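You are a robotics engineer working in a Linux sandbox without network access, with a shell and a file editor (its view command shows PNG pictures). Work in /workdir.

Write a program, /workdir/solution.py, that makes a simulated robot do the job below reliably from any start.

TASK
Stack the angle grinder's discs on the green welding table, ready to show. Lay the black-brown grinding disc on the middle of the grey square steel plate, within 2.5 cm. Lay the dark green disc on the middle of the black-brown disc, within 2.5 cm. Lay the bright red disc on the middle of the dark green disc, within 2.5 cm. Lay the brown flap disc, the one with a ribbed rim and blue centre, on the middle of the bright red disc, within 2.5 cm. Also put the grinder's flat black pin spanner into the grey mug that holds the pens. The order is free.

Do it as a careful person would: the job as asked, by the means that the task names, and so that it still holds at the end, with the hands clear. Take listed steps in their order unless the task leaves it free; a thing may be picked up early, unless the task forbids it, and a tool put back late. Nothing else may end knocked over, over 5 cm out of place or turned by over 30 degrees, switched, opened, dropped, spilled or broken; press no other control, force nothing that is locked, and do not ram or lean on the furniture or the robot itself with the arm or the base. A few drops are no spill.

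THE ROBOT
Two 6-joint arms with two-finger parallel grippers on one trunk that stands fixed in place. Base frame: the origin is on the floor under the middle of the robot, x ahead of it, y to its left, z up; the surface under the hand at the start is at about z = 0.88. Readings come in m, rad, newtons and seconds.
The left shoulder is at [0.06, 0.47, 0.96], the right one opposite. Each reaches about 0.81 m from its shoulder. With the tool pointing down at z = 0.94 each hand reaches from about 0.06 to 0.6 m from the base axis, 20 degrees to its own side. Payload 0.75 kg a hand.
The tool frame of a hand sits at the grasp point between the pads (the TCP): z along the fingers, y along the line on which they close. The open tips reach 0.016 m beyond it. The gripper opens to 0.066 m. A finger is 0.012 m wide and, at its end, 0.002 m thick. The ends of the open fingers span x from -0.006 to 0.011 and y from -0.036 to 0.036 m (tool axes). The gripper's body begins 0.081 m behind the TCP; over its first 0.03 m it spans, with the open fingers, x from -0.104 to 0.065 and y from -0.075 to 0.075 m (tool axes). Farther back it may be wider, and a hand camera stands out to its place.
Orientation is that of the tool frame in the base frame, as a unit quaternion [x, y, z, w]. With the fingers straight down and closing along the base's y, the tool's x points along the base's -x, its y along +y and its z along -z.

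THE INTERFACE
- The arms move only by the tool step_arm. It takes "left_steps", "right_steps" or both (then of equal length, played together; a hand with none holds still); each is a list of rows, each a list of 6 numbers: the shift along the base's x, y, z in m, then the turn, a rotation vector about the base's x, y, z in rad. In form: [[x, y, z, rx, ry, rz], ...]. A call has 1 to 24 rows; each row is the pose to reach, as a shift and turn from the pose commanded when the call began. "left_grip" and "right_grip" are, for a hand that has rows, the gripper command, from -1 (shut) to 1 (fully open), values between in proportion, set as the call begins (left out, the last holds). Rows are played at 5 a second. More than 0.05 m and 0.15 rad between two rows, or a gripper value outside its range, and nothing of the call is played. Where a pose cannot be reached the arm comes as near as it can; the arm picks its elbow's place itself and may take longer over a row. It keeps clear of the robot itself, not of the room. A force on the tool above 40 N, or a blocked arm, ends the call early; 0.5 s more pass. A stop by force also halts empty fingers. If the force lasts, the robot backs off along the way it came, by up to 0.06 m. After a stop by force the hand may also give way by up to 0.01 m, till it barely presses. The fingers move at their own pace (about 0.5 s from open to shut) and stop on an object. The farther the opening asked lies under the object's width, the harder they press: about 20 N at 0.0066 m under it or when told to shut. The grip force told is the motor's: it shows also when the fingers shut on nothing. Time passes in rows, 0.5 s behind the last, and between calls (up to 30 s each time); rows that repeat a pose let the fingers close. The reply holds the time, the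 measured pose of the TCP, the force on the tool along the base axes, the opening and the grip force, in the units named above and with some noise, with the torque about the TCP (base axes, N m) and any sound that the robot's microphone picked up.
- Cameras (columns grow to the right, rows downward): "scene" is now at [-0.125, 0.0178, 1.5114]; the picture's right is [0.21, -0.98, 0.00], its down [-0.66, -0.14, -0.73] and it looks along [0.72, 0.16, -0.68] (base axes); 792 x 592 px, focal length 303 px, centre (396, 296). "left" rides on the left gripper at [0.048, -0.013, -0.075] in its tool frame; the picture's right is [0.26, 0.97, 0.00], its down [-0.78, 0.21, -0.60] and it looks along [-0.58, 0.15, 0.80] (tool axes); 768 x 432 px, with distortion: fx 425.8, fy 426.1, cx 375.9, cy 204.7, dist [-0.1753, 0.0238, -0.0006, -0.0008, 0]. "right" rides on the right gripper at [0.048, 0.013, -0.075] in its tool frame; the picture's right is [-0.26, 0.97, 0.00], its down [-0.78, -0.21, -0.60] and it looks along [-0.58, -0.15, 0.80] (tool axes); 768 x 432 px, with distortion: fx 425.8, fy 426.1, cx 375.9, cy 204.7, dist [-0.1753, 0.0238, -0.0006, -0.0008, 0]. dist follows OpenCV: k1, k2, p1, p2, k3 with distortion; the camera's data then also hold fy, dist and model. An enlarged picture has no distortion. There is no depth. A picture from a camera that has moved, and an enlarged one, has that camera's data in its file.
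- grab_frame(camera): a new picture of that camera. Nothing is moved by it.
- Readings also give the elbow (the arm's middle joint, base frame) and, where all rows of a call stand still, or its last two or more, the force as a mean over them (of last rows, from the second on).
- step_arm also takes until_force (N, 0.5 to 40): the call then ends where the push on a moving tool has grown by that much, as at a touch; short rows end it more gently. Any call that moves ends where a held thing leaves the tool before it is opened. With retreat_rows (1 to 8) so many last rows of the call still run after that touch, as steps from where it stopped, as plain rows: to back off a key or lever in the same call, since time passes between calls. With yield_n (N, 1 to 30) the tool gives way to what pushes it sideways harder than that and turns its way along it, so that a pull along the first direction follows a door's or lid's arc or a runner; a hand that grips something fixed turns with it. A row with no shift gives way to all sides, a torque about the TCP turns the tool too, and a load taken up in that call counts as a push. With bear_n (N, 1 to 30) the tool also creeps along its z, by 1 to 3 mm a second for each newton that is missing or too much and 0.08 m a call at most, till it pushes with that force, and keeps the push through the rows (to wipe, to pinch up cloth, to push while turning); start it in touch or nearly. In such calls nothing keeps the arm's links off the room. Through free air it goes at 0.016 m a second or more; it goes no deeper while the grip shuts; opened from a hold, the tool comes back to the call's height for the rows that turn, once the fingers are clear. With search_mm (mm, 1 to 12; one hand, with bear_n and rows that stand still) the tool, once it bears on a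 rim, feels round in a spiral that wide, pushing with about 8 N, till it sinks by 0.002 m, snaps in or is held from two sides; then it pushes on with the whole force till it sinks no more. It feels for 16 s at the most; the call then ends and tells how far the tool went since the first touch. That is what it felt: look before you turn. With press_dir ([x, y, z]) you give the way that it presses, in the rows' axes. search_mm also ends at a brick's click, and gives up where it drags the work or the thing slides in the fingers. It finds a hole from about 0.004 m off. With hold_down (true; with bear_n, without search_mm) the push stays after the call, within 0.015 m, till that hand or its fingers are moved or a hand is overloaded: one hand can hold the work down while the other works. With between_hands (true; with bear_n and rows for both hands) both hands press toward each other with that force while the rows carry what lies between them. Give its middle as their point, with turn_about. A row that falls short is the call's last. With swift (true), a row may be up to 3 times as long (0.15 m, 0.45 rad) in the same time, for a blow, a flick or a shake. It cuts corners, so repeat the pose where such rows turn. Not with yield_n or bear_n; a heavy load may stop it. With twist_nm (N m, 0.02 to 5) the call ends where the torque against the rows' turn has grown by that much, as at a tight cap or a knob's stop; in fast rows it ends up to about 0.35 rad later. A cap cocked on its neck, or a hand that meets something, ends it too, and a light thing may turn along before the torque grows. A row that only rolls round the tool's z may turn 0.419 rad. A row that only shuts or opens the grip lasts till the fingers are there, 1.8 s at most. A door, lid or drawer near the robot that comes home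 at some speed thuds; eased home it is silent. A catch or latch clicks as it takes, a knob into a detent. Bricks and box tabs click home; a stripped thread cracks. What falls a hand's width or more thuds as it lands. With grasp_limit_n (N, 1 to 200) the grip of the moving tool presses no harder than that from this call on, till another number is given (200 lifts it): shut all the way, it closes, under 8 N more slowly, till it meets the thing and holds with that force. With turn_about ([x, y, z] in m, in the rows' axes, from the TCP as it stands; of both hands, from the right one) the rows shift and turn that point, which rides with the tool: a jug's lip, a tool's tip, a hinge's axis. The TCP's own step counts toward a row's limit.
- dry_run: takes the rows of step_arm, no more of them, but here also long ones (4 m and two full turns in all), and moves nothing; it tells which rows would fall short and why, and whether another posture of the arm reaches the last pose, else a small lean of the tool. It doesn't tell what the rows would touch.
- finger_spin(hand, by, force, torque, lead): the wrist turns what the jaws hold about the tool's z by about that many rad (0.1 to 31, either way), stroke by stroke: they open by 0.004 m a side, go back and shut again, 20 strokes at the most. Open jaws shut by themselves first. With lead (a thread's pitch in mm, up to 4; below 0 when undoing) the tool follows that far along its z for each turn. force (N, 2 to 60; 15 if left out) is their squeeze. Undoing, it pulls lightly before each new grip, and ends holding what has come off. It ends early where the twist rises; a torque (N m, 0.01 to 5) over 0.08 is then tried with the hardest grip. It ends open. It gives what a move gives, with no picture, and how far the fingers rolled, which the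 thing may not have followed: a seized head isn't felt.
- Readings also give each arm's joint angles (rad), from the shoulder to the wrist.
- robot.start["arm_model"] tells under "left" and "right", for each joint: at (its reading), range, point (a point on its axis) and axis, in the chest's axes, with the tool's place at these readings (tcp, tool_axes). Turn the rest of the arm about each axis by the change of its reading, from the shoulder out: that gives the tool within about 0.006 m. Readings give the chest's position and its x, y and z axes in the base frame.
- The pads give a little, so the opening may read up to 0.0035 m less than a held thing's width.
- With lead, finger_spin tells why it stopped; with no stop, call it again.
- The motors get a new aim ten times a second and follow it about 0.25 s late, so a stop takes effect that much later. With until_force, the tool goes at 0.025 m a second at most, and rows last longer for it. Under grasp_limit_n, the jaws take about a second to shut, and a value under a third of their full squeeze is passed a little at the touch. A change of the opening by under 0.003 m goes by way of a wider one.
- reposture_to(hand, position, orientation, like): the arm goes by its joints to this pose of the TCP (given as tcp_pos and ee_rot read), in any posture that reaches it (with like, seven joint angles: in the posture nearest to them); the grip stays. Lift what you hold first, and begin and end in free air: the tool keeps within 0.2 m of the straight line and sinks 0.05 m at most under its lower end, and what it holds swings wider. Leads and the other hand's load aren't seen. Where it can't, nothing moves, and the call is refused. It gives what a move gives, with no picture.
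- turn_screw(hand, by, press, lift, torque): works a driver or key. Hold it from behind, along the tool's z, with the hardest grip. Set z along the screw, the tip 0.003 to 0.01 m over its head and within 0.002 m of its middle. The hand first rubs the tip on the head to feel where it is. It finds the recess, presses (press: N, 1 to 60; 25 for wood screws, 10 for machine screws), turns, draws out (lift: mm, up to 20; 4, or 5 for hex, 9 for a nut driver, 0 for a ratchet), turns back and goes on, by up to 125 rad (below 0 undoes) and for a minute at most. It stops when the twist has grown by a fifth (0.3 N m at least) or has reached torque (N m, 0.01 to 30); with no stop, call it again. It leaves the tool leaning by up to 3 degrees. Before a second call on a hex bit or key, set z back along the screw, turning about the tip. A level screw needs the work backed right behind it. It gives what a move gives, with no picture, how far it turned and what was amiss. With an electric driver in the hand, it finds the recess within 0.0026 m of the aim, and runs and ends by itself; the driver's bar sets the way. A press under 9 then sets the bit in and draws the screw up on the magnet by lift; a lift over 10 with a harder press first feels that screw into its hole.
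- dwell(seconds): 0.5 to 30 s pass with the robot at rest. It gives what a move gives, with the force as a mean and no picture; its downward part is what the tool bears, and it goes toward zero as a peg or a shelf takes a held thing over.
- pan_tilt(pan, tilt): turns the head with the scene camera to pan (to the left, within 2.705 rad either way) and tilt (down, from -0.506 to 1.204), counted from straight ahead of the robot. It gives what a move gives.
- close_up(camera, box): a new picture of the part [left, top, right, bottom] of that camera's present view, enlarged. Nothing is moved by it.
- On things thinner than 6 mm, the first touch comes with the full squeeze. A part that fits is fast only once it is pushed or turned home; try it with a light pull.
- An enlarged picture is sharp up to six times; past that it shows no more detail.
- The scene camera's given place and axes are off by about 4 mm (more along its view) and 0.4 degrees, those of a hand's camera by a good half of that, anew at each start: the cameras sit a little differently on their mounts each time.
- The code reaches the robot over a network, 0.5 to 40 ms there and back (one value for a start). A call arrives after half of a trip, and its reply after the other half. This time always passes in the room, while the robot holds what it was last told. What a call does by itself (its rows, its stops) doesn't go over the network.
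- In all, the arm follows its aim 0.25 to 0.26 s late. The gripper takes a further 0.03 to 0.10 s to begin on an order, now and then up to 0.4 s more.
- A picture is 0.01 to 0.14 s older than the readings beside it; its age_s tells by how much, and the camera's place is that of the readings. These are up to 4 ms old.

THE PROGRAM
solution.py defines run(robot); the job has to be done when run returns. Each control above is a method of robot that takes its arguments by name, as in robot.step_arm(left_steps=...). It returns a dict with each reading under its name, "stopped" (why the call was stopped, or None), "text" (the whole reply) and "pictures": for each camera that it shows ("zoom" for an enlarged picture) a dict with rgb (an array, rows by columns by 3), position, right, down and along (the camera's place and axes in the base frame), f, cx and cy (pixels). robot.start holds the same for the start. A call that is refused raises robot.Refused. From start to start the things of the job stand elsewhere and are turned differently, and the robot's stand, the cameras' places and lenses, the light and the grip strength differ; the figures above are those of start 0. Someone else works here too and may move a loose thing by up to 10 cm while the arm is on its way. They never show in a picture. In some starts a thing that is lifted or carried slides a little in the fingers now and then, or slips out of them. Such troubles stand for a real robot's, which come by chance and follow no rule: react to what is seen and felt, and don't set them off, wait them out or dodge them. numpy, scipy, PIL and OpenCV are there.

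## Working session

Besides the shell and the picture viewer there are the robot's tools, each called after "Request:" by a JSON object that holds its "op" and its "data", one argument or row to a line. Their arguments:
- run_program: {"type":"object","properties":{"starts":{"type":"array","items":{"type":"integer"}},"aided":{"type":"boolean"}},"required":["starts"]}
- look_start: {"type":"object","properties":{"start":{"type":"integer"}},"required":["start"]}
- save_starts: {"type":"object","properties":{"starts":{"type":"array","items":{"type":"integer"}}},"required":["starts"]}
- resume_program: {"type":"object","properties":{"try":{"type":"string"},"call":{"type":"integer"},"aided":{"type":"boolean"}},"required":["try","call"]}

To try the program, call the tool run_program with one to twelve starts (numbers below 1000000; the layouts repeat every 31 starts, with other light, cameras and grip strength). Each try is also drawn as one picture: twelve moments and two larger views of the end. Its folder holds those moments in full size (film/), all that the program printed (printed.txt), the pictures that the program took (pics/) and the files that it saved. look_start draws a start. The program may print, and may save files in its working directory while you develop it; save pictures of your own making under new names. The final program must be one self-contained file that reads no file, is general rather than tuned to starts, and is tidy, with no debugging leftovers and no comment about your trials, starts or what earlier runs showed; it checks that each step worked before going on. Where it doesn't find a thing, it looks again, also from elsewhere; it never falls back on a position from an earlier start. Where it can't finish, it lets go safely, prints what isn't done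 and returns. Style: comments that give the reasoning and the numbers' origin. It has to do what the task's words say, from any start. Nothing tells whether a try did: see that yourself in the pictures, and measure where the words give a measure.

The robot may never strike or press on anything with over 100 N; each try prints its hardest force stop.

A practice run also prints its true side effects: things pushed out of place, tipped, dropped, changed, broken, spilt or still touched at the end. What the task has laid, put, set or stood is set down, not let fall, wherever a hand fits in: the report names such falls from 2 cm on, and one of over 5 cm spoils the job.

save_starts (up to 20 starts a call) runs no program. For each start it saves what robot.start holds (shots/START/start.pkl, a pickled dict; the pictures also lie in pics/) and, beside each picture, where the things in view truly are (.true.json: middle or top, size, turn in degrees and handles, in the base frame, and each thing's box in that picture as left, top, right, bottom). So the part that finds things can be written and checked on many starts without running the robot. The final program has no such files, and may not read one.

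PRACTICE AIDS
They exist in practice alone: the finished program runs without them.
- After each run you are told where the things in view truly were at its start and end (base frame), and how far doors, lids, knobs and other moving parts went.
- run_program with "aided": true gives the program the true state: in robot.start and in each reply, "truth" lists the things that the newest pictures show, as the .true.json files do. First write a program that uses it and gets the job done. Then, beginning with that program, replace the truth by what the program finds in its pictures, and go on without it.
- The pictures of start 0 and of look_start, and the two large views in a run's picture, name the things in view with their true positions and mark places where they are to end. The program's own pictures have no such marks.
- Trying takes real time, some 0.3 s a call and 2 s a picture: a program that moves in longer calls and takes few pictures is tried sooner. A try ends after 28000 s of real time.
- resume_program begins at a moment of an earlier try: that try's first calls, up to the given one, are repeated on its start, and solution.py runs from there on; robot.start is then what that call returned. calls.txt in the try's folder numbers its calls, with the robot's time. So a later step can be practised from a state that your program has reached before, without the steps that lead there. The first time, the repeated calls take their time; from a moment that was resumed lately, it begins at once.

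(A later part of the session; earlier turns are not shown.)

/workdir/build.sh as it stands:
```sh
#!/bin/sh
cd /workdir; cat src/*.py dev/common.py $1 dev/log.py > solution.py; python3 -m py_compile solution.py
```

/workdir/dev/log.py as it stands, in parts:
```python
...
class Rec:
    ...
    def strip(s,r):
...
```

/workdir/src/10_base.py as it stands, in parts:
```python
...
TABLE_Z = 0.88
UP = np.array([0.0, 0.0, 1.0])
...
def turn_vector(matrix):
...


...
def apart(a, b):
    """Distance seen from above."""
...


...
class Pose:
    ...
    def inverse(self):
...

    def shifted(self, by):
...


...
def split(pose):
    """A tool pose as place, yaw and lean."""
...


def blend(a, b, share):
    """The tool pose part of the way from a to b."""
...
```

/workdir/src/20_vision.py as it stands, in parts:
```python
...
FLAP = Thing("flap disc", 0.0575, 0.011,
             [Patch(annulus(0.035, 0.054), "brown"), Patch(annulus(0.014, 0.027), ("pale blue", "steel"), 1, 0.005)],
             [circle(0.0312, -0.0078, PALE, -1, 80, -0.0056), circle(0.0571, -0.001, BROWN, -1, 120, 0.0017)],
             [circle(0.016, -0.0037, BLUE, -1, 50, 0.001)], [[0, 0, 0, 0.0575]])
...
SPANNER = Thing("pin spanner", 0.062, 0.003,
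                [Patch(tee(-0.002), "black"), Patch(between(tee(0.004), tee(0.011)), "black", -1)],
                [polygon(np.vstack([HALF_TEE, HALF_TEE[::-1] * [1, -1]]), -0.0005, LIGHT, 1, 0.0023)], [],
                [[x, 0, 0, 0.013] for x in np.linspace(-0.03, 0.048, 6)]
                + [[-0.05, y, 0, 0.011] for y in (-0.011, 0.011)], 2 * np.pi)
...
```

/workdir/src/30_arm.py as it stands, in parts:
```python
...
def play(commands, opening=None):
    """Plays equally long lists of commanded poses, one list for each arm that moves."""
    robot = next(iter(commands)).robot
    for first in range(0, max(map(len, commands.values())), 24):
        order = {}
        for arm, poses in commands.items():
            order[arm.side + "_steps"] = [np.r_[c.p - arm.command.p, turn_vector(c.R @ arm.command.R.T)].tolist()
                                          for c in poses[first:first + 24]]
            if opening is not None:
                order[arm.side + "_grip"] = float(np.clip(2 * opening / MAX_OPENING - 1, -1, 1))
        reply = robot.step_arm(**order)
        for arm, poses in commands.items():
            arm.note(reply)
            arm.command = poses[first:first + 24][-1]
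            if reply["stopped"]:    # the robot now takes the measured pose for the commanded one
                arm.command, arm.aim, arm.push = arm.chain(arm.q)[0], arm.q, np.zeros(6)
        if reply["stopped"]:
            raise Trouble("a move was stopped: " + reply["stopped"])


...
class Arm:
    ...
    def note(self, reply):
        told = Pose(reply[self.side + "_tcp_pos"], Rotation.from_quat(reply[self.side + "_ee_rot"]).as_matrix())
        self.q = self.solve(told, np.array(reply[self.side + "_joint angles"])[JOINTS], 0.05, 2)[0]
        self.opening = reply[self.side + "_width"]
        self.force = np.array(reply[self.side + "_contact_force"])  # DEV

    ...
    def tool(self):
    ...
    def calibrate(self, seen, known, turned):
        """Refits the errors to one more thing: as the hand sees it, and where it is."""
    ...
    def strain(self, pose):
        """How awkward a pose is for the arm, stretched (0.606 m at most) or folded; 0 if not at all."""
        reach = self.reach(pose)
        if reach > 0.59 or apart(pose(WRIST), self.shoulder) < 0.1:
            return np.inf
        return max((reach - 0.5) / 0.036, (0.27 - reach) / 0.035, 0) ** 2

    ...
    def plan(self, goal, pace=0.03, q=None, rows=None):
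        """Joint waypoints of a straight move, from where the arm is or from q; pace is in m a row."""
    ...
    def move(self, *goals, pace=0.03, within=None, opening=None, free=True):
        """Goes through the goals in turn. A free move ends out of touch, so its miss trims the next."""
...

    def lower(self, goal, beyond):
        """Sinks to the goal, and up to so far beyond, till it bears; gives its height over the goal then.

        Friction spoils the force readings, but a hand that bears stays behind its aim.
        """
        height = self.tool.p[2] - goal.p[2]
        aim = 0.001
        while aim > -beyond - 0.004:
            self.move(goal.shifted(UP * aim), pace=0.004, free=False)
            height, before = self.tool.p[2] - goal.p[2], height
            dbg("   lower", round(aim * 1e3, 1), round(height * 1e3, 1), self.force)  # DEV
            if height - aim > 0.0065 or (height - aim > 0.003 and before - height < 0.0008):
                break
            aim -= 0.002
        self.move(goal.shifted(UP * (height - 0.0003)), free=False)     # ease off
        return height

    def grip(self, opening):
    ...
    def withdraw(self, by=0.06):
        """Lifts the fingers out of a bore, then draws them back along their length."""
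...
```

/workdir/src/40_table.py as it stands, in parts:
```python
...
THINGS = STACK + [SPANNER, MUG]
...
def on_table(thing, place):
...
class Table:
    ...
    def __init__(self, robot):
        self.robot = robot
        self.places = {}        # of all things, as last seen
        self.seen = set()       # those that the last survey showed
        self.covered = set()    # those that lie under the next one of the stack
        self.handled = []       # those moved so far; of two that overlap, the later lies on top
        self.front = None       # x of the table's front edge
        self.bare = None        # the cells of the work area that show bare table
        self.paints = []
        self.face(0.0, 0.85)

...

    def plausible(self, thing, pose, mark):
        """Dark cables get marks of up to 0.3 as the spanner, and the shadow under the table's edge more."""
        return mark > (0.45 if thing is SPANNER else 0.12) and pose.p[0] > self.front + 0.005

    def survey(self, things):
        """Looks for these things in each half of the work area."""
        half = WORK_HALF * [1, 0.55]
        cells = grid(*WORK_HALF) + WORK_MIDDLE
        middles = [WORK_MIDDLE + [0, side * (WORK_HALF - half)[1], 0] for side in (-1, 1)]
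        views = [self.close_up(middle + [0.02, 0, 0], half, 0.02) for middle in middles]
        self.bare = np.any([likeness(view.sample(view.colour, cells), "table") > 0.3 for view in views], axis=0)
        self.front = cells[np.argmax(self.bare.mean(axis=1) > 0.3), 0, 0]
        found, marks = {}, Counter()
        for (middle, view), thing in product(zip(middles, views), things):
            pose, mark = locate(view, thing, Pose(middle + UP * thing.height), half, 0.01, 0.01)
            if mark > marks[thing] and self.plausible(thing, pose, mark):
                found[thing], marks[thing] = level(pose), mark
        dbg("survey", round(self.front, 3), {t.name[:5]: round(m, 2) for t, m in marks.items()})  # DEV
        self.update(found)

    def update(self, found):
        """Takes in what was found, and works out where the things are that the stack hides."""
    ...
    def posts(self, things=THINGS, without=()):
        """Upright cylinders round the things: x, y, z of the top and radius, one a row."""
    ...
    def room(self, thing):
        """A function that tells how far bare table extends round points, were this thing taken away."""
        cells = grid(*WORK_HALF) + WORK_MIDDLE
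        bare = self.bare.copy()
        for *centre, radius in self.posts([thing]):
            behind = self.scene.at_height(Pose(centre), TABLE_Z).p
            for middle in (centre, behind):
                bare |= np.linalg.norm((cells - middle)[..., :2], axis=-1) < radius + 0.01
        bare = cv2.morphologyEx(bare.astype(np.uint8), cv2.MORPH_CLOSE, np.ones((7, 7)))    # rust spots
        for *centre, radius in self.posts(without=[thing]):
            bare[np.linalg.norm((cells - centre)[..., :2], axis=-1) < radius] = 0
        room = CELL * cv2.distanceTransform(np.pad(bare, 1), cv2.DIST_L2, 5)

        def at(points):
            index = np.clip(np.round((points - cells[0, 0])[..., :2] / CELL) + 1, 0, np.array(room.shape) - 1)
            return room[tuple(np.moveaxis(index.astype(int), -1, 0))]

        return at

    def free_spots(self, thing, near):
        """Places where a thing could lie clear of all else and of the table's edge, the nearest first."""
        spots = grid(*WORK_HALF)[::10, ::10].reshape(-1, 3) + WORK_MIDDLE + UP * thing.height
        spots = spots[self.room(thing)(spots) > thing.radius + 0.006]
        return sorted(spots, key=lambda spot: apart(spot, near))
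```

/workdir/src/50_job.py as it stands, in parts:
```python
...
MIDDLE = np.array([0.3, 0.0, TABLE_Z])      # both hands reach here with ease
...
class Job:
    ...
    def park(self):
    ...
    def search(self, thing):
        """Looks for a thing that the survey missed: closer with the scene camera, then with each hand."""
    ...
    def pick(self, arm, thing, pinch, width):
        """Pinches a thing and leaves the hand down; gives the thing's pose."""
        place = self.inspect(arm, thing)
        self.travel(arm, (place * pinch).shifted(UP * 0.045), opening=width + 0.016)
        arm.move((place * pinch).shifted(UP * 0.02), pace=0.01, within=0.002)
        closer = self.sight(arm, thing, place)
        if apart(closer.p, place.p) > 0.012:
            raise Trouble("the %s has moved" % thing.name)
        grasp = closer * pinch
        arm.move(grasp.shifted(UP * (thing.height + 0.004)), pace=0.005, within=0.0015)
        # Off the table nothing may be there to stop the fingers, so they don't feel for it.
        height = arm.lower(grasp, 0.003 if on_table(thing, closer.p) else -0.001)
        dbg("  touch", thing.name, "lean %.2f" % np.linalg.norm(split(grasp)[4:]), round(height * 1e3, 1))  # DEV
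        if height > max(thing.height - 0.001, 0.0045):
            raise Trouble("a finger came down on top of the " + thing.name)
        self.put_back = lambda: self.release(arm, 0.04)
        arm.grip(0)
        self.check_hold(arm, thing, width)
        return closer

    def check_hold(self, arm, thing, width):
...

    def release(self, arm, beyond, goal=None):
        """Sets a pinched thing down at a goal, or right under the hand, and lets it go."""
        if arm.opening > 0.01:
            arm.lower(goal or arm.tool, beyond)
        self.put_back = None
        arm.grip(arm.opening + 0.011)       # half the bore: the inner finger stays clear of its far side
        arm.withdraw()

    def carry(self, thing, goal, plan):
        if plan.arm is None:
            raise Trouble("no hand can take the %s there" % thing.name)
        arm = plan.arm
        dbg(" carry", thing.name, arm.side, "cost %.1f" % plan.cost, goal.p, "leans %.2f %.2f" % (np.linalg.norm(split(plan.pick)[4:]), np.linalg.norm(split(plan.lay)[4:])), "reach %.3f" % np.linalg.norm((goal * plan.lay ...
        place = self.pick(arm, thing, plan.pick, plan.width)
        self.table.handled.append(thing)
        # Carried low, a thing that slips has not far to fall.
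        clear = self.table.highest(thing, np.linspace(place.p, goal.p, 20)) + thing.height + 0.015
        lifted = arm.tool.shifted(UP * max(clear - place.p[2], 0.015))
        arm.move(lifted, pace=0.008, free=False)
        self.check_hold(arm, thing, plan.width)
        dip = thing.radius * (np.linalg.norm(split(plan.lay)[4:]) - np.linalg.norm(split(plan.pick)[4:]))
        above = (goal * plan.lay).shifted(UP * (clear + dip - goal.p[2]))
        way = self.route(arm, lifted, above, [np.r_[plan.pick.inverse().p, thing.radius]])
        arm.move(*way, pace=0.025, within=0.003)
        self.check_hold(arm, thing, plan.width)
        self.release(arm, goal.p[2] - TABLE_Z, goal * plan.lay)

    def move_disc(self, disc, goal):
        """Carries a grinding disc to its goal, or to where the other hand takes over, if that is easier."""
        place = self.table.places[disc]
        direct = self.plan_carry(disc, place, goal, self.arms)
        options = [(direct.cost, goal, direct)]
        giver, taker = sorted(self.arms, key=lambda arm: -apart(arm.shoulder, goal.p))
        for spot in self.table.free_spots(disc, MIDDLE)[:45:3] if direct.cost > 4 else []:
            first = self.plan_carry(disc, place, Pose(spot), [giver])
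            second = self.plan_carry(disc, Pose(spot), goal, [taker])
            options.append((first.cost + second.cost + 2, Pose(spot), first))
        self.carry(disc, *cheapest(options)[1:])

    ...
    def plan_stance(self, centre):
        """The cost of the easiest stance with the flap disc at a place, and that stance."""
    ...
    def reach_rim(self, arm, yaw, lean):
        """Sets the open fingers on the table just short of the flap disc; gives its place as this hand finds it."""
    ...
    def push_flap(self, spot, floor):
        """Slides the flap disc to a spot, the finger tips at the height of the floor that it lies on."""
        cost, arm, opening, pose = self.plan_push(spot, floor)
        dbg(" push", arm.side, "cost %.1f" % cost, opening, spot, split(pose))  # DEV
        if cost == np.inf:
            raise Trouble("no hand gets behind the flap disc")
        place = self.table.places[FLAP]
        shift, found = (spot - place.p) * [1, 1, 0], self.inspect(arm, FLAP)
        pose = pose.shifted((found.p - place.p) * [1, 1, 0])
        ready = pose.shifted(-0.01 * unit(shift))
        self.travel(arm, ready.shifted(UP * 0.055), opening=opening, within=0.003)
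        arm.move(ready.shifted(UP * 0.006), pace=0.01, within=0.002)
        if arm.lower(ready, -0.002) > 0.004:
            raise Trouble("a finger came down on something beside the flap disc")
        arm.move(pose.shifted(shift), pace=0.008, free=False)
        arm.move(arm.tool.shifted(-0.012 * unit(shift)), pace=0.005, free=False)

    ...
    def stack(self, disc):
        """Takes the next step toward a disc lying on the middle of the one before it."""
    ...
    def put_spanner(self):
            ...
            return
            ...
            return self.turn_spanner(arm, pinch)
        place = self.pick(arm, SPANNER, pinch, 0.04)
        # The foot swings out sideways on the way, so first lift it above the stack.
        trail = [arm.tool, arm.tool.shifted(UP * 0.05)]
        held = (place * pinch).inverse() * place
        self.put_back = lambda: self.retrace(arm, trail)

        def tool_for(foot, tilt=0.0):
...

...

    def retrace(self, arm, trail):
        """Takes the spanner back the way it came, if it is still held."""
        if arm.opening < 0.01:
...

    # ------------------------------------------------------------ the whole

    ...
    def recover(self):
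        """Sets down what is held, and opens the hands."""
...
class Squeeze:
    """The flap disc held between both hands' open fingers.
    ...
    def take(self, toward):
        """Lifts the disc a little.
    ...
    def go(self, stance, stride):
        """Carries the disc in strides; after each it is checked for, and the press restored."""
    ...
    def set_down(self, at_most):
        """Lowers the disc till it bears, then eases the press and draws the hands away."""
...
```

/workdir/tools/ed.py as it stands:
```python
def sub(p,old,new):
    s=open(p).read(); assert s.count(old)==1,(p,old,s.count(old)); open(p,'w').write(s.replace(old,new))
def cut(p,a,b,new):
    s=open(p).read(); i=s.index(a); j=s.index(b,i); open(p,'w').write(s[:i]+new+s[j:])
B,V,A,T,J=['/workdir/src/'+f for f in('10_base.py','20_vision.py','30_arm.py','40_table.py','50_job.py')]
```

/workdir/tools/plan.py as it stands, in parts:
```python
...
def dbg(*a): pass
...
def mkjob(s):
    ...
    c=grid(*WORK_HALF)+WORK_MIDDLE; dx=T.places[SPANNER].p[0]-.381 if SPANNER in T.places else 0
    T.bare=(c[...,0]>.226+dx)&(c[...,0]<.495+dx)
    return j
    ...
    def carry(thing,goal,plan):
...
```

```bash
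cd /workdir && cat > /tmp/e7.py <<'EOF'
exec(open('/workdir/tools/ed.py').read())
sub(A,'''    robot = next(iter(commands)).robot
''','''    robot = next(iter(commands)).robot
    # A row may be 0.05 m and 0.15 rad long, so longer ones are split.
    legs = {arm: list(zip([arm.command] + poses, poses)) for arm, poses in commands.items()}
    parts = np.max([[max(np.linalg.norm(b.p - a.p) / 0.049, np.linalg.norm(turn_vector(b.R @ a.R.T)) / 0.145)
                     for a, b in pairs] for pairs in legs.values()], axis=0).astype(int) + 1
    commands = {arm: [blend(a, b, (i + 1) / count) for (a, b), count in zip(pairs, parts) for i in range(count)]
                for arm, pairs in legs.items()}
''')
cut(A,'    def lower(self','        self.move(goal.shifted(UP * (height - 0.0003))','''    def lower(self, goal, beyond):
        """Sinks to the goal, and up to so far beyond, till it bears; gives its height over the goal then.

        Friction alone shows as up to 9 N, and holds a stretched arm up to 7 mm behind its aim. So the
        hand bears when it is well past these, or has stood still for two steps.
        """
        height, aim, stalls = self.tool.p[2] - goal.p[2], 0.001, 0
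        while height > -beyond:
            self.move(goal.shifted(UP * aim), pace=0.004, free=False)
            height, before = self.tool.p[2] - goal.p[2], height
            dbg("   lower", round(aim * 1e3, 1), round(height * 1e3, 1), self.force)  # DEV
            stalls = stalls + 1 if before - height < 0.0005 else 0
            if stalls == 2 or height - aim > 0.01 or self.force[2] > 15:
                break
            aim -= 0.002
''')
sub(A,'"_contact_force"])  # DEV','"_contact_force"])')
sub(A,'if reach > 0.59 or','if reach > 0.572 or')
sub(A,'''stretched (0.606 m at most) or folded; 0 if not at all."""
        reach = self.reach(pose)
''','''stretched or folded; 0 if not at all."""
        reach = self.reach(pose)
        # From a reach of about 0.58 m on, friction can trip the 40 N stop.
''')
sub(J,'0.003 if on_table(thing, closer.p) else -0.001)','0.004 if on_table(thing, closer.p) else 0.0)')
sub(J,'arm.lower(ready, -0.002) > 0.004','arm.lower(ready, -0.0015) > 0.004')
sub(J,'''        self.put_back = lambda: self.release(arm, 0.04)
        arm.grip(0)
        self.check_hold(arm, thing, width)
        return closer
''','''        trail = [arm.tool]
        self.put_back = lambda: self.retrace(arm, trail)
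        self.table.handled.append(thing)
        arm.grip(0)
        self.check_hold(arm, thing, width)
        return closer, trail
''')
sub(J,'''leaves the hand down; gives the thing's pose."""''','''leaves the hand down; gives the thing's pose, and a list for the way back."""''')
cut(J,'    def release(self','    def carry(self','''    def release(self, arm, goal, beyond):
        """Sets a pinched thing down and lets it go."""
        arm.lower(goal, beyond)
        self.put_back = None
        arm.grip(arm.opening + 0.011)       # half the bore: the inner finger stays clear of its far side
        arm.withdraw()

    def retrace(self, arm, trail):
        """Takes a thing back the way it came, if it is still held."""
        arm.grip(0)
        if arm.opening < 0.01:
            return arm.withdraw()
        arm.move(*trail[:0:-1], trail[0].shifted(UP * 0.01), pace=0.02)
        self.release(arm, trail[0], 0.006)

''')
cut(J,'''    def retrace(self, arm, trail):
        """Takes the spanner''','    # ------------------------------------------------------------ the whole','')
sub(J,'''        place = self.pick(arm, thing, plan.pick, plan.width)
        self.table.handled.append(thing)
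''','''        place, trail = self.pick(arm, thing, plan.pick, plan.width)
''')
sub(J,'''        arm.move(lifted, pace=0.008, free=False)
''','''        arm.move(lifted, pace=0.008, free=False)
        trail.append(lifted)
''')
sub(J,'''        arm.move(*way, pace=0.025, within=0.003)
        self.check_hold(arm, thing, plan.width)
        self.release(arm, goal.p[2] - TABLE_Z, goal * plan.lay)''','''        arm.move(*way, pace=0.025, within=0.003)
        trail += way
        self.check_hold(arm, thing, plan.width)
        self.release(arm, goal * plan.lay, goal.p[2] - TABLE_Z)''')
sub(J,'''        place = self.pick(arm, SPANNER, pinch, 0.04)
        # The foot swings out sideways on the way, so first lift it above the stack.
        trail = [arm.tool, arm.tool.shifted(UP * 0.05)]
        held = (place * pinch).inverse() * place
        self.put_back = lambda: self.retrace(arm, trail)
''','''        _, trail = self.pick(arm, SPANNER, pinch, 0.04)
        # The foot swings out sideways on the way, so first lift it above the stack.
        trail.append(arm.tool.shifted(UP * 0.05))
        held = pinch.inverse()
''')
sub(J,'''        for spot in self.table.free_spots(disc, MIDDLE)[:45:3] if direct.cost > 4 else []:
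''','''        spots = self.table.free_spots(disc, MIDDLE) if direct.cost > 4 else []
        for spot in spots[:12] + spots[12:72:5]:
''')
# table
cut(T,'    def plausible(self','    def survey(self','''    def plausible(self, thing, pose, mark):
        """Tells a thing from what looks like it, which matters most once the thing itself is hidden."""
        # Dark cables get marks of up to 0.3 as the spanner, and the shadow under the table's edge more.
        if mark < (0.45 if thing is SPANNER else 0.12) or pose.p[0] < self.front + 0.005:
            return False
        # Far from where it was, a thing has to look as much like itself as before.
        return (mark > 0.7 * self.marks[thing] or [thing] == self.handled[-1:]
                or apart(pose.p, self.places[thing].p) < 0.13)

''')
sub(T,'''        self.update(found)
''','''        self.marks |= marks
        self.update(found)
''')
sub(T,'''        self.front = None  ''','''        self.marks = Counter()  # the best mark that each thing has had
        self.front = None  ''')
sub(T,'''        for *centre, radius in self.posts(without=[thing]):''','''        bare |= np.roll(bare, -12, axis=0) & (cells[..., 0] < self.front + 0.01)    # a disc may jut out by 2 cm
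        for *centre, radius in self.posts(without=[thing]):''')
sub(T,"clear of all else and of the table's edge, the nearest","clear of all else, the nearest")
EOF
python3 /tmp/e7.py; sed -i 's/    T.bare=(c/    T.front=.226+dx; T.bare=(c/' tools/plan.py; python3 tools/plan.py 3 9 11 13 14 16 17
cat > dev/exp_flap5.py <<'EOF'
def run(robot):
    job=Job(robot); job.park(); job.table.survey(THINGS)
    for arm in job.arms: job.calibrate(arm); job.park()
    T=job.table
    for press,l0,l1 in CONF:
      try:
        job.recover(); job.park(); T.survey(THINGS)
        Squeeze.press=lambda self,stance: press*1e-3
        dbg('COND',press,l0,l1)
        first=job.plan_stance(T.places[FLAP].p)[1]; first[4:]=l0
        found = {arm: job.reach_rim(arm, first[3] + np.pi * i, first[4 + i]) for i, arm in enumerate(job.arms)}
        first[:3] = np.mean(list(found.values()), axis=0)
        hold = Squeeze(job, {arm: centre - first[:3] for arm, centre in found.items()}, first)
        job.put_back = lambda: hold.set_down(0.05); T.handled.append(FLAP)
        hold.take(-np.pi/2-first[3])
        up=np.r_[first[:2],.912,hold.stance[3:]]
        hold.go(up,.012); far=np.r_[.475,0.01,.912,-np.pi/2,l1]
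        hold.go(far,.04); hold.go(far+[0,0,.009,0,0,0],.012); hold.go(far,.005); hold.go(up,.04)
      except (Trouble,robot.Refused) as e: dbg('TROUBLE',e)
CONF=[(9,(.5,.55),(.73,.73)),(6,(.5,.55),(.58,.58)),(9,(.5,.55),(.61,.61)),(6,(.5,.55),(.73,.73))]
EOF
./build.sh dev/exp_flap5.py
```

```text
3 [ 0.441 -0.067] bL 6.9 0.28/0.48 265/569 | dR 0.6 0.28/0.28 412/511 | rR 0.7 0.28/0.28 334/512 | flap [0.363 0.095] 0.7 1.1 2s
9 [0.4   0.041] bL 0.4 0.19/0.19 311/519 | dR 3.2 0.28/0.38 415/547 | rR 3.3 0.28/0.38 327/548 | flap [0.273 0.029] 0.4 0.7 0s
11 [ 0.43  -0.107] bL 0.0 0.19/0.19 335/495 | bR 0.0 0.19/0.19 498/502 | dR 0.0 0.19/0.19 394/503 | rR 0.0 0.19/0.19 372/504 | flap [0.394 0.044] 0.8 1.3 2s
13 [ 0.472 -0.033] bL 5.9 0.28/0.48 379/561 | dR 2.4 0.28/0.38 474/535 | rR 2.4 0.28/0.38 271/535 | flap [0.426 0.13 ] 2.1 1.3 2s
14 [ 0.48  -0.007] bL 4.6 0.28/0.48 300/546 | dR 4.1 0.28/0.48 469/538 | rR 4.1 0.28/0.48 383/538 | flap [0.417 0.149] 2.5 1.4 5s
16 [0.489 0.011] bL 4.2 0.28/0.48 270/539 | dL 4.3 0.28/0.48 458/541 | rR 5.5 0.28/0.48 387/557 | flap [0.438 0.237] inf 6.3 5s
17 [ 0.441 -0.019] bL 3.5 0.28/0.38 315/551 | dR 1.9 0.28/0.38 441/524 | rR 1.9 0.28/0.38 298/525 | flap [0.372 0.19 ] 5.1 0.8 0s
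```

Request:
{"op": "run_program", "data": {
  "starts": [0,4,8,18,19,31],
  "aided": true
}}

```text
start 0: the program ran to its end; ended at 221 s after 142 calls; force stops 0; side effects: gun hose is still touched; picture: runs/026_start0/film.png
truly, at the start (base frame, m): worn grinding disc middle [0.375, 0.391, 0.882], turned 13.0 degrees; square steel plate middle [0.444, -0.003, 0.883], turned -90.0 degrees; green grinding disc middle [0.32, -0.05, 0.882], turned -90.0 degrees; red grinding disc middle [0.369, -0.281, 0.883], turned -18.0 degrees; flap disc middle [0.311, 0.108, 0.885], turned 80.0 degrees; pin spanner middle [0.381, -0.13, 0.881], turned -90.0 degrees; pen mug middle [0.565, -0.243, 0.931], turned -90.0 degrees; blue paint pen middle [0.544, -0.205, 0.955], turned -85.0 degrees; green paint pen middle [0.557, -0.209, 0.95], turned -85.0 degrees; yellow paint pen middle [0.569, -0.243, 0.95], turned -85.0 degrees; gun hose middle [0.631, 0.084, 0.928]; earth lead middle [0.607, 0.123, 0.892]
truly, at the end (base frame, m): worn grinding disc middle [0.375, 0.391, 0.882], turned 13.0 degrees; square steel plate middle [0.444, -0.003, 0.883], turned -90.0 degrees; green grinding disc middle [0.32, -0.05, 0.882], turned -90.0 degrees; red grinding disc middle [0.369, -0.281, 0.883], turned -18.0 degrees; flap disc middle [0.462, 0.002, 0.891], turned 63.0 degrees; pin spanner middle [0.381, -0.13, 0.881], turned -90.0 degrees; pen mug middle [0.565, -0.243, 0.931], turned -90.0 degrees; earth lead middle [0.607, 0.123, 0.892]; gun hose middle [0.634, 0.077, 0.929]; blue paint pen middle [0.544, -0.205, 0.955], turned -85.0 degrees; green paint pen middle [0.557, -0.209, 0.95], turned -85.0 degrees; gun trigger middle [0.637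, 0.173, 0.898], slid to -0.0 (shut 0.0, open 0.005); earth clamp lever middle [0.686, 0.074, 0.896], turned to -0.0 degrees (shut 0.0, open 22.0); yellow paint pen middle [0.569, -0.243, 0.95], turned -85.0 degrees; welding gun middle [0.639, 0.165, 0.898], turned -114.0 degrees; earth clamp middle [0.706, 0.07, 0.895], turned -111.0 degrees
truly, parts that move: gun trigger slides from 0 (shut) to 5 (open) mm: -0 at the start, -0 to -0 on the way, -0 at the end; earth clamp lever turns from 0 (shut) to 22 (open) degrees: -0 at the start, -0 to -0 on the way, -0 at the end; wire speed dial turns from 0 (shut) to 270 (open) degrees: 135 at the start, 135 to 135 on the way, 135 at the end; volts dial turns from 0 (shut) to 270 (open) degrees: 0 at the start, 0 to 0 on the way, 0 at the end

start 4: the program ran to its end; ended at 356 s after 343 calls; force stops 0; side effects: flap disc is still touched; picture: runs/026_start4/film.png
truly, at the start (base frame, m): worn grinding disc middle [0.324, 0.327, 0.882], turned -99.0 degrees; square steel plate middle [0.43, -0.007, 0.883], turned -90.0 degrees; green grinding disc middle [0.32, -0.05, 0.882], turned -90.0 degrees; red grinding disc middle [0.398, -0.383, 0.883], turned -17.0 degrees; flap disc middle [0.333, 0.13, 0.885], turned 6.0 degrees; pin spanner middle [0.381, -0.13, 0.881], turned -90.0 degrees; pen mug middle [0.565, -0.243, 0.931], turned -90.0 degrees; blue paint pen middle [0.544, -0.205, 0.955], turned -85.0 degrees; green paint pen middle [0.557, -0.209, 0.95], turned -85.0 degrees; yellow paint pen middle [0.569, -0.242, 0.95], turned -85.0 degrees; welder cord middle [0.622, 0.302, 0.905]
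truly, at the end (base frame, m): worn grinding disc middle [0.324, 0.327, 0.882], turned -99.0 degrees; square steel plate middle [0.43, -0.007, 0.883], turned -90.0 degrees; green grinding disc middle [0.32, -0.05, 0.882], turned -90.0 degrees; red grinding disc middle [0.398, -0.383, 0.883], turned -17.0 degrees; flap disc middle [0.335, 0.135, 0.906], turned 8.0 degrees; pin spanner middle [0.381, -0.13, 0.881], turned -90.0 degrees; pen mug middle [0.565, -0.243, 0.931], turned -90.0 degrees; earth lead middle [0.606, 0.124, 0.892]; gun hose middle [0.63, 0.085, 0.928]; gun trigger middle [0.637, 0.173, 0.898], slid to -0.0 (shut 0.0, open 0.005); welder cord middle [0.621, 0.302, 0.905]; welding gun middle [0.639, 0.165, 0.898], turned -114.0 degrees; earth clamp lever middle [0.686, 0.074, 0.896], turned to -0.0 degrees (shut 0.0, open 22.0); blue paint pen middle [0.544, -0.205, 0.955], turned -85.0 degrees; green paint pen middle [0.557, -0.209, 0.95], turned -85.0 degrees; earth clamp middle [0.706, 0.07, 0.895], turned -111.0 degrees
truly, parts that move: gun trigger slides from 0 (shut) to 5 (open) mm: -0 at the start, -0 to -0 on the way, -0 at the end; earth clamp lever turns from 0 (shut) to 22 (open) degrees: -0 at the start, -0 to -0 on the way, -0 at the end; wire speed dial turns from 0 (shut) to 270 (open) degrees: 135 at the start, 135 to 135 on the way, 135 at the end

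start 8: the program ran to its end; ended at 329 s after 295 calls; force stops 0; side effects: flap disc is still touched; gun hose is still touched; picture: runs/026_start8/film.png
truly, at the start (base frame, m): worn grinding disc middle [0.342, 0.364, 0.882], turned -112.0 degrees; square steel plate middle [0.43, -0.008, 0.883], turned -90.0 degrees; green grinding disc middle [0.281, -0.001, 0.882], turned -96.0 degrees; red grinding disc middle [0.415, -0.305, 0.883], turned 156.0 degrees; flap disc middle [0.284, 0.137, 0.885], turned -174.0 degrees; pin spanner middle [0.381, -0.13, 0.881], turned -90.0 degrees; pen mug middle [0.565, -0.243, 0.931], turned -90.0 degrees; blue paint pen middle [0.544, -0.205, 0.955], turned -85.0 degrees; green paint pen middle [0.557, -0.209, 0.95], turned -85.0 degrees; yellow paint pen middle [0.569, -0.243, 0.95], turned -85.0 degrees; gun hose middle [0.631, 0.084, 0.928]; earth lead middle [0.607, 0.123, 0.892]
truly, at the end (base frame, m): worn grinding disc middle [0.342, 0.364, 0.882], turned -112.0 degrees; square steel plate middle [0.43, -0.008, 0.883], turned -90.0 degrees; green grinding disc middle [0.281, -0.001, 0.882], turned -96.0 degrees; red grinding disc middle [0.415, -0.305, 0.883], turned 156.0 degrees; flap disc middle [0.465, -0.003, 0.892], turned -167.0 degrees; pin spanner middle [0.381, -0.13, 0.881], turned -90.0 degrees; pen mug middle [0.565, -0.243, 0.931], turned -90.0 degrees; earth lead middle [0.607, 0.123, 0.892]; gun hose middle [0.633, 0.085, 0.928]; blue paint pen middle [0.544, -0.205, 0.955], turned -85.0 degrees; green paint pen middle [0.557, -0.209, 0.95], turned -85.0 degrees; yellow paint pen middle [0.569, -0.243, 0.95], turned -85.0 degrees; earth clamp lever middle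 [0.686, 0.074, 0.896], turned to -0.0 degrees (shut 0.0, open 22.0); welding gun middle [0.639, 0.165, 0.898], turned -114.0 degrees; earth clamp middle [0.706, 0.07, 0.895], turned -111.0 degrees; welder cord middle [0.621, 0.303, 0.905]
truly, parts that move: gun trigger slides from 0 (shut) to 5 (open) mm: -0 at the start, -0 to -0 on the way, -0 at the end; earth clamp lever turns from 0 (shut) to 22 (open) degrees: -0 at the start, -0 to -0 on the way, -0 at the end; wire speed dial turns from 0 (shut) to 270 (open) degrees: 135 at the start, 135 to 135 on the way, 135 at the end

start 18: the program ran to its end; ended at 324 s after 294 calls; force stops 1, the hardest at 40 N; side effects: none; picture: runs/026_start18/film.png
truly, at the start (base frame, m): worn grinding disc middle [0.316, 0.335, 0.882], turned 175.0 degrees; square steel plate middle [0.43, -0.008, 0.883], turned -90.0 degrees; green grinding disc middle [0.289, 0.003, 0.882], turned 47.0 degrees; red grinding disc middle [0.386, -0.373, 0.883], turned -105.0 degrees; flap disc middle [0.298, 0.153, 0.885], turned 179.0 degrees; pin spanner middle [0.381, -0.13, 0.881], turned -90.0 degrees; pen mug middle [0.565, -0.243, 0.931], turned -90.0 degrees; blue paint pen middle [0.544, -0.205, 0.955], turned -85.0 degrees; green paint pen middle [0.557, -0.209, 0.95], turned -85.0 degrees; yellow paint pen middle [0.569, -0.243, 0.95], turned -85.0 degrees; gun hose middle [0.631, 0.084, 0.928]; earth lead middle [0.607, 0.123, 0.892]
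truly, at the end (base frame, m): worn grinding disc middle [0.316, 0.335, 0.882], turned 175.0 degrees; square steel plate middle [0.43, -0.008, 0.883], turned -90.0 degrees; green grinding disc middle [0.289, 0.003, 0.882], turned 47.0 degrees; red grinding disc middle [0.386, -0.373, 0.883], turned -105.0 degrees; flap disc middle [0.444, 0.029, 0.891], turned 178.0 degrees; pin spanner middle [0.381, -0.13, 0.881], turned -90.0 degrees; pen mug middle [0.565, -0.243, 0.931], turned -90.0 degrees; earth lead middle [0.607, 0.123, 0.892]; gun hose middle [0.63, 0.086, 0.928]; gun trigger middle [0.637, 0.173, 0.898], slid to -0.0 (shut 0.0, open 0.005); welding gun middle [0.639, 0.165, 0.898], turned -114.0 degrees; earth clamp lever middle [0.686, 0.074, 0.896], turned to -0.0 degrees (shut 0.0, open 22.0); earth clamp middle [0.706, 0.07, 0.895], turned -111.0 degrees; welder cord middle [0.621, 0.302, 0.905]; wire speed dial middle [0.774, 0.028, 1.055], turned to 135.0 degrees (shut 0.0, open 270.0); welder plug middle [0.739, 0.301, 0.896], turned -139.0 degrees
truly, parts that move: gun trigger slides from 0 (shut) to 5 (open) mm: -0 at the start, -0 to -0 on the way, -0 at the end; earth clamp lever turns from 0 (shut) to 22 (open) degrees: -0 at the start, -0 to -0 on the way, -0 at the end; wire speed dial turns from 0 (shut) to 270 (open) degrees: 135 at the start, 135 to 135 on the way, 135 at the end

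start 19: the program ran to its end; ended at 360 s after 335 calls; force stops 0; side effects: none; picture: runs/026_start19/film.png
truly, at the start (base frame, m): worn grinding disc middle [0.294, 0.288, 0.882], turned -179.0 degrees; square steel plate middle [0.43, -0.007, 0.883], turned -90.0 degrees; green grinding disc middle [0.298, -0.026, 0.882], turned 103.0 degrees; red grinding disc middle [0.363, -0.267, 0.883], turned -88.0 degrees; flap disc middle [0.359, 0.118, 0.885], turned 88.0 degrees; pin spanner middle [0.381, -0.13, 0.881], turned -90.0 degrees; pen mug middle [0.565, -0.243, 0.931], turned -90.0 degrees; blue paint pen middle [0.544, -0.205, 0.955], turned -85.0 degrees; green paint pen middle [0.557, -0.209, 0.95], turned -85.0 degrees; yellow paint pen middle [0.569, -0.242, 0.95], turned -85.0 degrees; welder cord middle [0.622, 0.302, 0.905]
truly, at the end (base frame, m): worn grinding disc middle [0.294, 0.288, 0.882], turned -179.0 degrees; square steel plate middle [0.43, -0.007, 0.883], turned -90.0 degrees; green grinding disc middle [0.298, -0.026, 0.882], turned 103.0 degrees; red grinding disc middle [0.363, -0.267, 0.883], turned -88.0 degrees; flap disc middle [0.448, 0.024, 0.891], turned 103.0 degrees; pin spanner middle [0.381, -0.13, 0.881], turned -90.0 degrees; pen mug middle [0.565, -0.243, 0.931], turned -90.0 degrees; earth lead middle [0.606, 0.124, 0.892]; gun hose middle [0.63, 0.086, 0.928]; welding gun middle [0.639, 0.165, 0.898], turned -114.0 degrees; earth clamp lever middle [0.686, 0.074, 0.896], turned to -0.0 degrees (shut 0.0, open 22.0); yellow paint pen middle [0.569, -0.242, 0.95], turned -85.0 degrees; earth clamp middle [0.706, 0.07, 0.895], turned -111.0 degrees; welder cord middle [0.621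, 0.302, 0.905]; wire speed dial middle [0.774, 0.028, 1.055], turned to 135.0 degrees (shut 0.0, open 270.0); volts dial middle [0.777, 0.035, 1.102], turned to 0.0 degrees (shut 0.0, open 270.0)
truly, parts that move: gun trigger slides from 0 (shut) to 5 (open) mm: -0 at the start, -0 to -0 on the way, -0 at the end; earth clamp lever turns from 0 (shut) to 22 (open) degrees: -0 at the start, -0 to -0 on the way, -0 at the end; wire speed dial turns from 0 (shut) to 270 (open) degrees: 135 at the start, 135 to 135 on the way, 135 at the end; volts dial turns from 0 (shut) to 270 (open) degrees: 0 at the start, 0 to 0 on the way, 0 at the end

start 31: the program ran to its end; ended at 405 s after 396 calls; force stops 0; side effects: flap disc is still touched; picture: runs/026_start31/film.png
truly, at the start (base frame, m): worn grinding disc middle [0.375, 0.391, 0.882], turned 13.0 degrees; square steel plate middle [0.444, -0.003, 0.883], turned -90.0 degrees; green grinding disc middle [0.32, -0.05, 0.882], turned -90.0 degrees; red grinding disc middle [0.369, -0.281, 0.883], turned -18.0 degrees; flap disc middle [0.311, 0.108, 0.885], turned 80.0 degrees; pin spanner middle [0.381, -0.13, 0.881], turned -90.0 degrees; pen mug middle [0.565, -0.243, 0.931], turned -90.0 degrees; blue paint pen middle [0.544, -0.205, 0.955], turned -85.0 degrees; green paint pen middle [0.557, -0.209, 0.95], turned -85.0 degrees; yellow paint pen middle [0.569, -0.243, 0.95], turned -85.0 degrees; gun hose middle [0.631, 0.084, 0.928]; earth lead middle [0.607, 0.123, 0.892]
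truly, at the end (base frame, m): worn grinding disc middle [0.375, 0.391, 0.882], turned 13.0 degrees; square steel plate middle [0.444, -0.003, 0.883], turned -90.0 degrees; green grinding disc middle [0.32, -0.05, 0.882], turned -90.0 degrees; red grinding disc middle [0.369, -0.281, 0.883], turned -18.0 degrees; flap disc middle [0.312, 0.108, 0.907], turned 82.0 degrees; pin spanner middle [0.381, -0.13, 0.881], turned -90.0 degrees; pen mug middle [0.565, -0.243, 0.931], turned -90.0 degrees; earth lead middle [0.607, 0.123, 0.892]; gun hose middle [0.628, 0.087, 0.928]; gun trigger middle [0.637, 0.173, 0.898], slid to -0.0 (shut 0.0, open 0.005); blue paint pen middle [0.544, -0.205, 0.955], turned -85.0 degrees; welder cord middle [0.621, 0.302, 0.905]; green paint pen middle [0.557, -0.209, 0.95], turned -85.0 degrees; welding gun middle [0.639, 0.165, 0.898], turned -114.0 degrees; earth clamp lever middle [0.686, 0.074, 0.896], turned to -0.0 degrees (shut 0.0, open 22.0); earth clamp middle [0.706, 0.07, 0.895], turned -111.0 degrees
truly, parts that move: gun trigger slides from 0 (shut) to 5 (open) mm: -0 at the start, -0 to -0 on the way, -0 at the end; earth clamp lever turns from 0 (shut) to 22 (open) degrees: -0 at the start, -0 to -0 on the way, -0 at the end; wire speed dial turns from 0 (shut) to 270 (open) degrees: 135 at the start, 135 to 135 on the way, 135 at the end
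```

```bash
cd /workdir; cat > tools/heels.py <<'EOF'
import sys,re
for run in sys.argv[1:]:
    print('==',run); L=[];R=[];F=0;rm=0
    def flush():
        global L,R,F,rm
        if L: print('    L',*L,'\n    R',*R,' Fmax',F,'reach',rm)
        L=[];R=[];F=0;rm=0
    for line in open(f'/workdir/runs/{run}/dbg.txt'):
        if 'heels' in line:
            a=re.findall(r'\[([^\]]*)\]',line)[1:]
            for X,s in zip((L,R),a): X.append('%4.1f'%max(map(float,s.split())))
        elif ' sq ' in line:
            for r,f in re.findall(r'(0\.\d+):(\d+)',line): F=max(F,int(f)); rm=max(rm,float(r))
        elif 'COND' in line or 'TROUBLE' in line or re.search(r'\]  flap \d',line): flush(); print(line.strip()[:150])
    flush()
EOF
python3 tools/heels.py 026_start{0,4,8,18,19,31}
```

```text
== 026_start0
[22] COND 9 (0.5, 0.55) (0.73, 0.73)
    L  4.8  5.4  5.7  6.3  5.9  8.7  8.3  8.8 
    R  5.6  5.5  5.8  5.4  5.9  5.1  4.5  5.5  Fmax 36 reach 0.521
[69] TROUBLE the flap disc has slipped from the hands
[77] COND 6 (0.5, 0.55) (0.58, 0.58)
[94] TROUBLE the fingers do not get down beside the flap disc
[102] COND 9 (0.5, 0.55) (0.61, 0.61)
[118] TROUBLE the fingers do not get down beside the flap disc
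[126] COND 6 (0.5, 0.55) (0.73, 0.73)
[142] TROUBLE the fingers do not get down beside the flap disc
== 026_start4
[22] COND 9 (0.5, 0.55) (0.73, 0.73)
    L  5.3  5.7  6.4  6.4  8.3  7.4  7.8 10.1  8.2  8.2  7.9  7.5  6.1  6.4  6.0 
    R  5.2  5.8  5.8  5.6  5.9  6.6  6.7  6.1  6.3  6.8  6.0  6.4  5.9  6.1  6.3  Fmax 36 reach 0.53
[107] COND 6 (0.5, 0.55) (0.58, 0.58)
    L  6.1  6.0  6.1  6.0  5.9  6.6  5.8  5.9  6.2  6.0  5.3  5.6  4.7  5.1  5.3 
    R  5.3  5.3  5.6  5.1  5.3  5.5  5.5  5.3  5.4  5.1  5.6  6.0  5.6  5.9  5.9  Fmax 33 reach 0.538
[190] COND 9 (0.5, 0.55) (0.61, 0.61)
    L  5.9  6.0  6.2  6.2  6.1  6.1  6.0  9.1  5.8  6.5  5.8  5.6  5.6  5.6  5.4 
    R  5.4  5.7  5.7  5.5  5.9  6.0  5.3  5.9  5.7  5.6  5.8  6.1  5.5  5.7  6.0  Fmax 35 reach 0.536
[275] COND 6 (0.5, 0.55) (0.73, 0.73)
    L  6.2  6.1  5.9  5.9  6.5  7.3  8.4  8.0  8.9  8.6  7.3  5.6  5.5  5.5  6.2 
    R  5.4  5.5  5.1  5.2  5.8  5.9  6.3  5.1  5.4  5.8  6.5  5.9  6.7  6.1  6.1  Fmax 32 reach 0.531
== 026_start8
[22] COND 9 (0.5, 0.55) (0.73, 0.73)
    L  6.0  6.1  6.6  7.3  6.6  7.1  7.4  4.4  6.5  7.1  6.3  5.5  6.0 10.1  7.3  6.8  7.0  6.9 
    R  5.9  5.7  6.0  6.0  6.4  6.0  6.4  6.3  6.4  8.0  8.6  8.2  8.6  8.6  8.3  8.2  8.3  8.1  Fmax 38 reach 0.535
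[124] COND 6 (0.5, 0.55) (0.58, 0.58)
    L  5.6  5.8  5.8  6.4  5.5  6.0  6.4  6.2  6.8  7.5  7.6  7.6  5.8  5.2  5.8  5.9  5.8  5.9 
    R  5.6  5.8  5.7  5.9  5.9  6.3  6.5  6.9  7.1  7.5  7.6  7.6  9.3  8.7  8.6  8.7  8.5  8.7  Fmax 30 reach 0.537
[226] COND 9 (0.5, 0.55) (0.61, 0.61)
    L  5.9  5.8  6.0  5.8  5.8 11.8  6.2 
    R  5.7  5.7  5.6  5.7  6.1  0.3  7.6  Fmax 36 reach 0.532
[270] TROUBLE the flap disc has slipped from the hands
[279] COND 6 (0.5, 0.55) (0.73, 0.73)
[295] TROUBLE the fingers do not get down beside the flap disc
== 026_start18
[22] COND 9 (0.5, 0.55) (0.73, 0.73)
    L  5.5  5.6  5.4  5.7  5.7  6.2  6.4  6.5  7.3 11.0  6.9  7.0  7.3  6.7  6.4  6.3  6.4 
    R  5.2  5.2  5.3  5.6  5.4  5.2  4.9  5.5  5.3  5.0  5.7  6.1  5.8  6.1  5.9  5.9  6.1  Fmax 38 reach 0.538
[112] COND 6 (0.5, 0.55) (0.58, 0.58)
    L  5.3  5.3  5.4  5.5  5.5  5.5  5.4  5.7  5.8  7.3  6.0  6.4  6.5  6.9  6.5  6.5  6.2 
    R  5.2  5.0  5.1  5.4  5.3  5.3  5.4  5.7  5.7  5.7  5.8  5.8  5.8  5.8  5.9  5.9  6.4  Fmax 34 reach 0.539
[201] COND 9 (0.5, 0.55) (0.61, 0.61)
    L  5.4 
    R  5.6  Fmax 34 reach 0.539
[226] TROUBLE a move was stopped: stopped in row 3 (right hand): the force on the tool passed its limit at 40 N (the readings are from after the stop)
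[235] COND 6 (0.5, 0.55) (0.73, 0.73)
    L  5.8  6.1  6.1  6.3  6.3  6.5  7.0  7.0  6.8  6.3  9.9 
    R  5.8  5.6  5.7  5.5  5.8  6.5  6.2  7.0  7.0  7.1  8.3  Fmax 35 reach 0.548
[294] TROUBLE the flap disc has slipped from the hands
== 026_start19
[22] COND 9 (0.5, 0.55) (0.73, 0.73)
    L  6.0  5.6  5.7  6.2  6.4 10.4  8.4  8.6  6.8  8.5  9.5  7.2  6.5  6.2 
    R  5.4  5.1  5.8  5.8  6.0  5.3  6.0  5.7  6.2  5.6  4.4  4.7  5.8  6.5  Fmax 34 reach 0.53
[117] COND 6 (0.5, 0.55) (0.58, 0.58)
    L  5.5  5.7  5.7  5.8  6.1  6.1  6.5  6.2  6.6  6.2  6.5  6.6  6.0  5.7 
    R  5.0  5.3  6.2  5.8  5.5  5.4  5.6  5.7  5.5  5.9  5.6  5.8  6.1  6.8  Fmax 32 reach 0.539
[207] COND 9 (0.5, 0.55) (0.61, 0.61)
    L  6.0  5.9  6.0  6.3 16.0  6.9  7.0  6.9  6.9  7.6  7.3  6.8  6.7 
    R  5.5  5.4  5.4  5.9  6.3  5.5  6.1  5.9  5.6  5.9  5.7  5.9  6.0  Fmax 35 reach 0.534
[284] COND 6 (0.5, 0.55) (0.73, 0.73)
    L  5.5  6.6  6.8  7.0  7.5  8.0  8.4  8.2  8.3 
    R  4.9  5.5  5.7  7.9  6.7  5.6  7.4  6.8  6.5  Fmax 29 reach 0.53
[335] TROUBLE the flap disc has slipped from the hands
== 026_start31
[22] COND 9 (0.5, 0.55) (0.73, 0.73)
    L  5.6  5.3  5.5  5.7  5.4  6.1  5.8  6.0  6.5  7.8  7.4  7.2  6.7  5.2  5.7  5.1  5.1  5.2 
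    R  5.8  5.7  5.7  5.8  6.0  5.4  6.1  6.2  5.8  5.8  5.3  5.7  4.4  5.8  6.0  6.1  5.9  6.2  Fmax 30 reach 0.526
[143] COND 6 (0.5, 0.55) (0.58, 0.58)
    L  5.7  5.9  5.6  5.7  5.6  5.8  6.0  5.8  6.0  5.7  5.8  5.2  5.3  5.3  5.1  5.0 
    R  5.8  5.7  6.2  6.1  5.8  5.7  6.0  6.1  6.0  6.1  6.4  6.7  6.6  6.6  6.7  7.0  Fmax 34 reach 0.537
[243] COND 9 (0.5, 0.55) (0.61, 0.61)
    L  5.2  8.3  8.2  8.3  8.4  8.2  8.5  8.5  9.2  9.2  6.4  6.4  6.6  6.2  6.4 
    R  5.5  6.0  6.4  6.6  6.3  6.7  6.8  6.8  6.7  7.0  7.5  7.6  7.3  7.7  7.6  Fmax 33 reach 0.534
[328] COND 6 (0.5, 0.55) (0.73, 0.73)
    L  5.2  5.5  6.0  5.9  5.8 11.7  6.9  8.8  9.3  9.6  5.0  7.4  6.1  5.8  5.5 
    R  5.2  5.6  5.9  5.8  5.7  5.4  6.3  6.5  6.5  6.9  7.0  6.8  6.6  6.9  6.8  Fmax 34 reach 0.52
```

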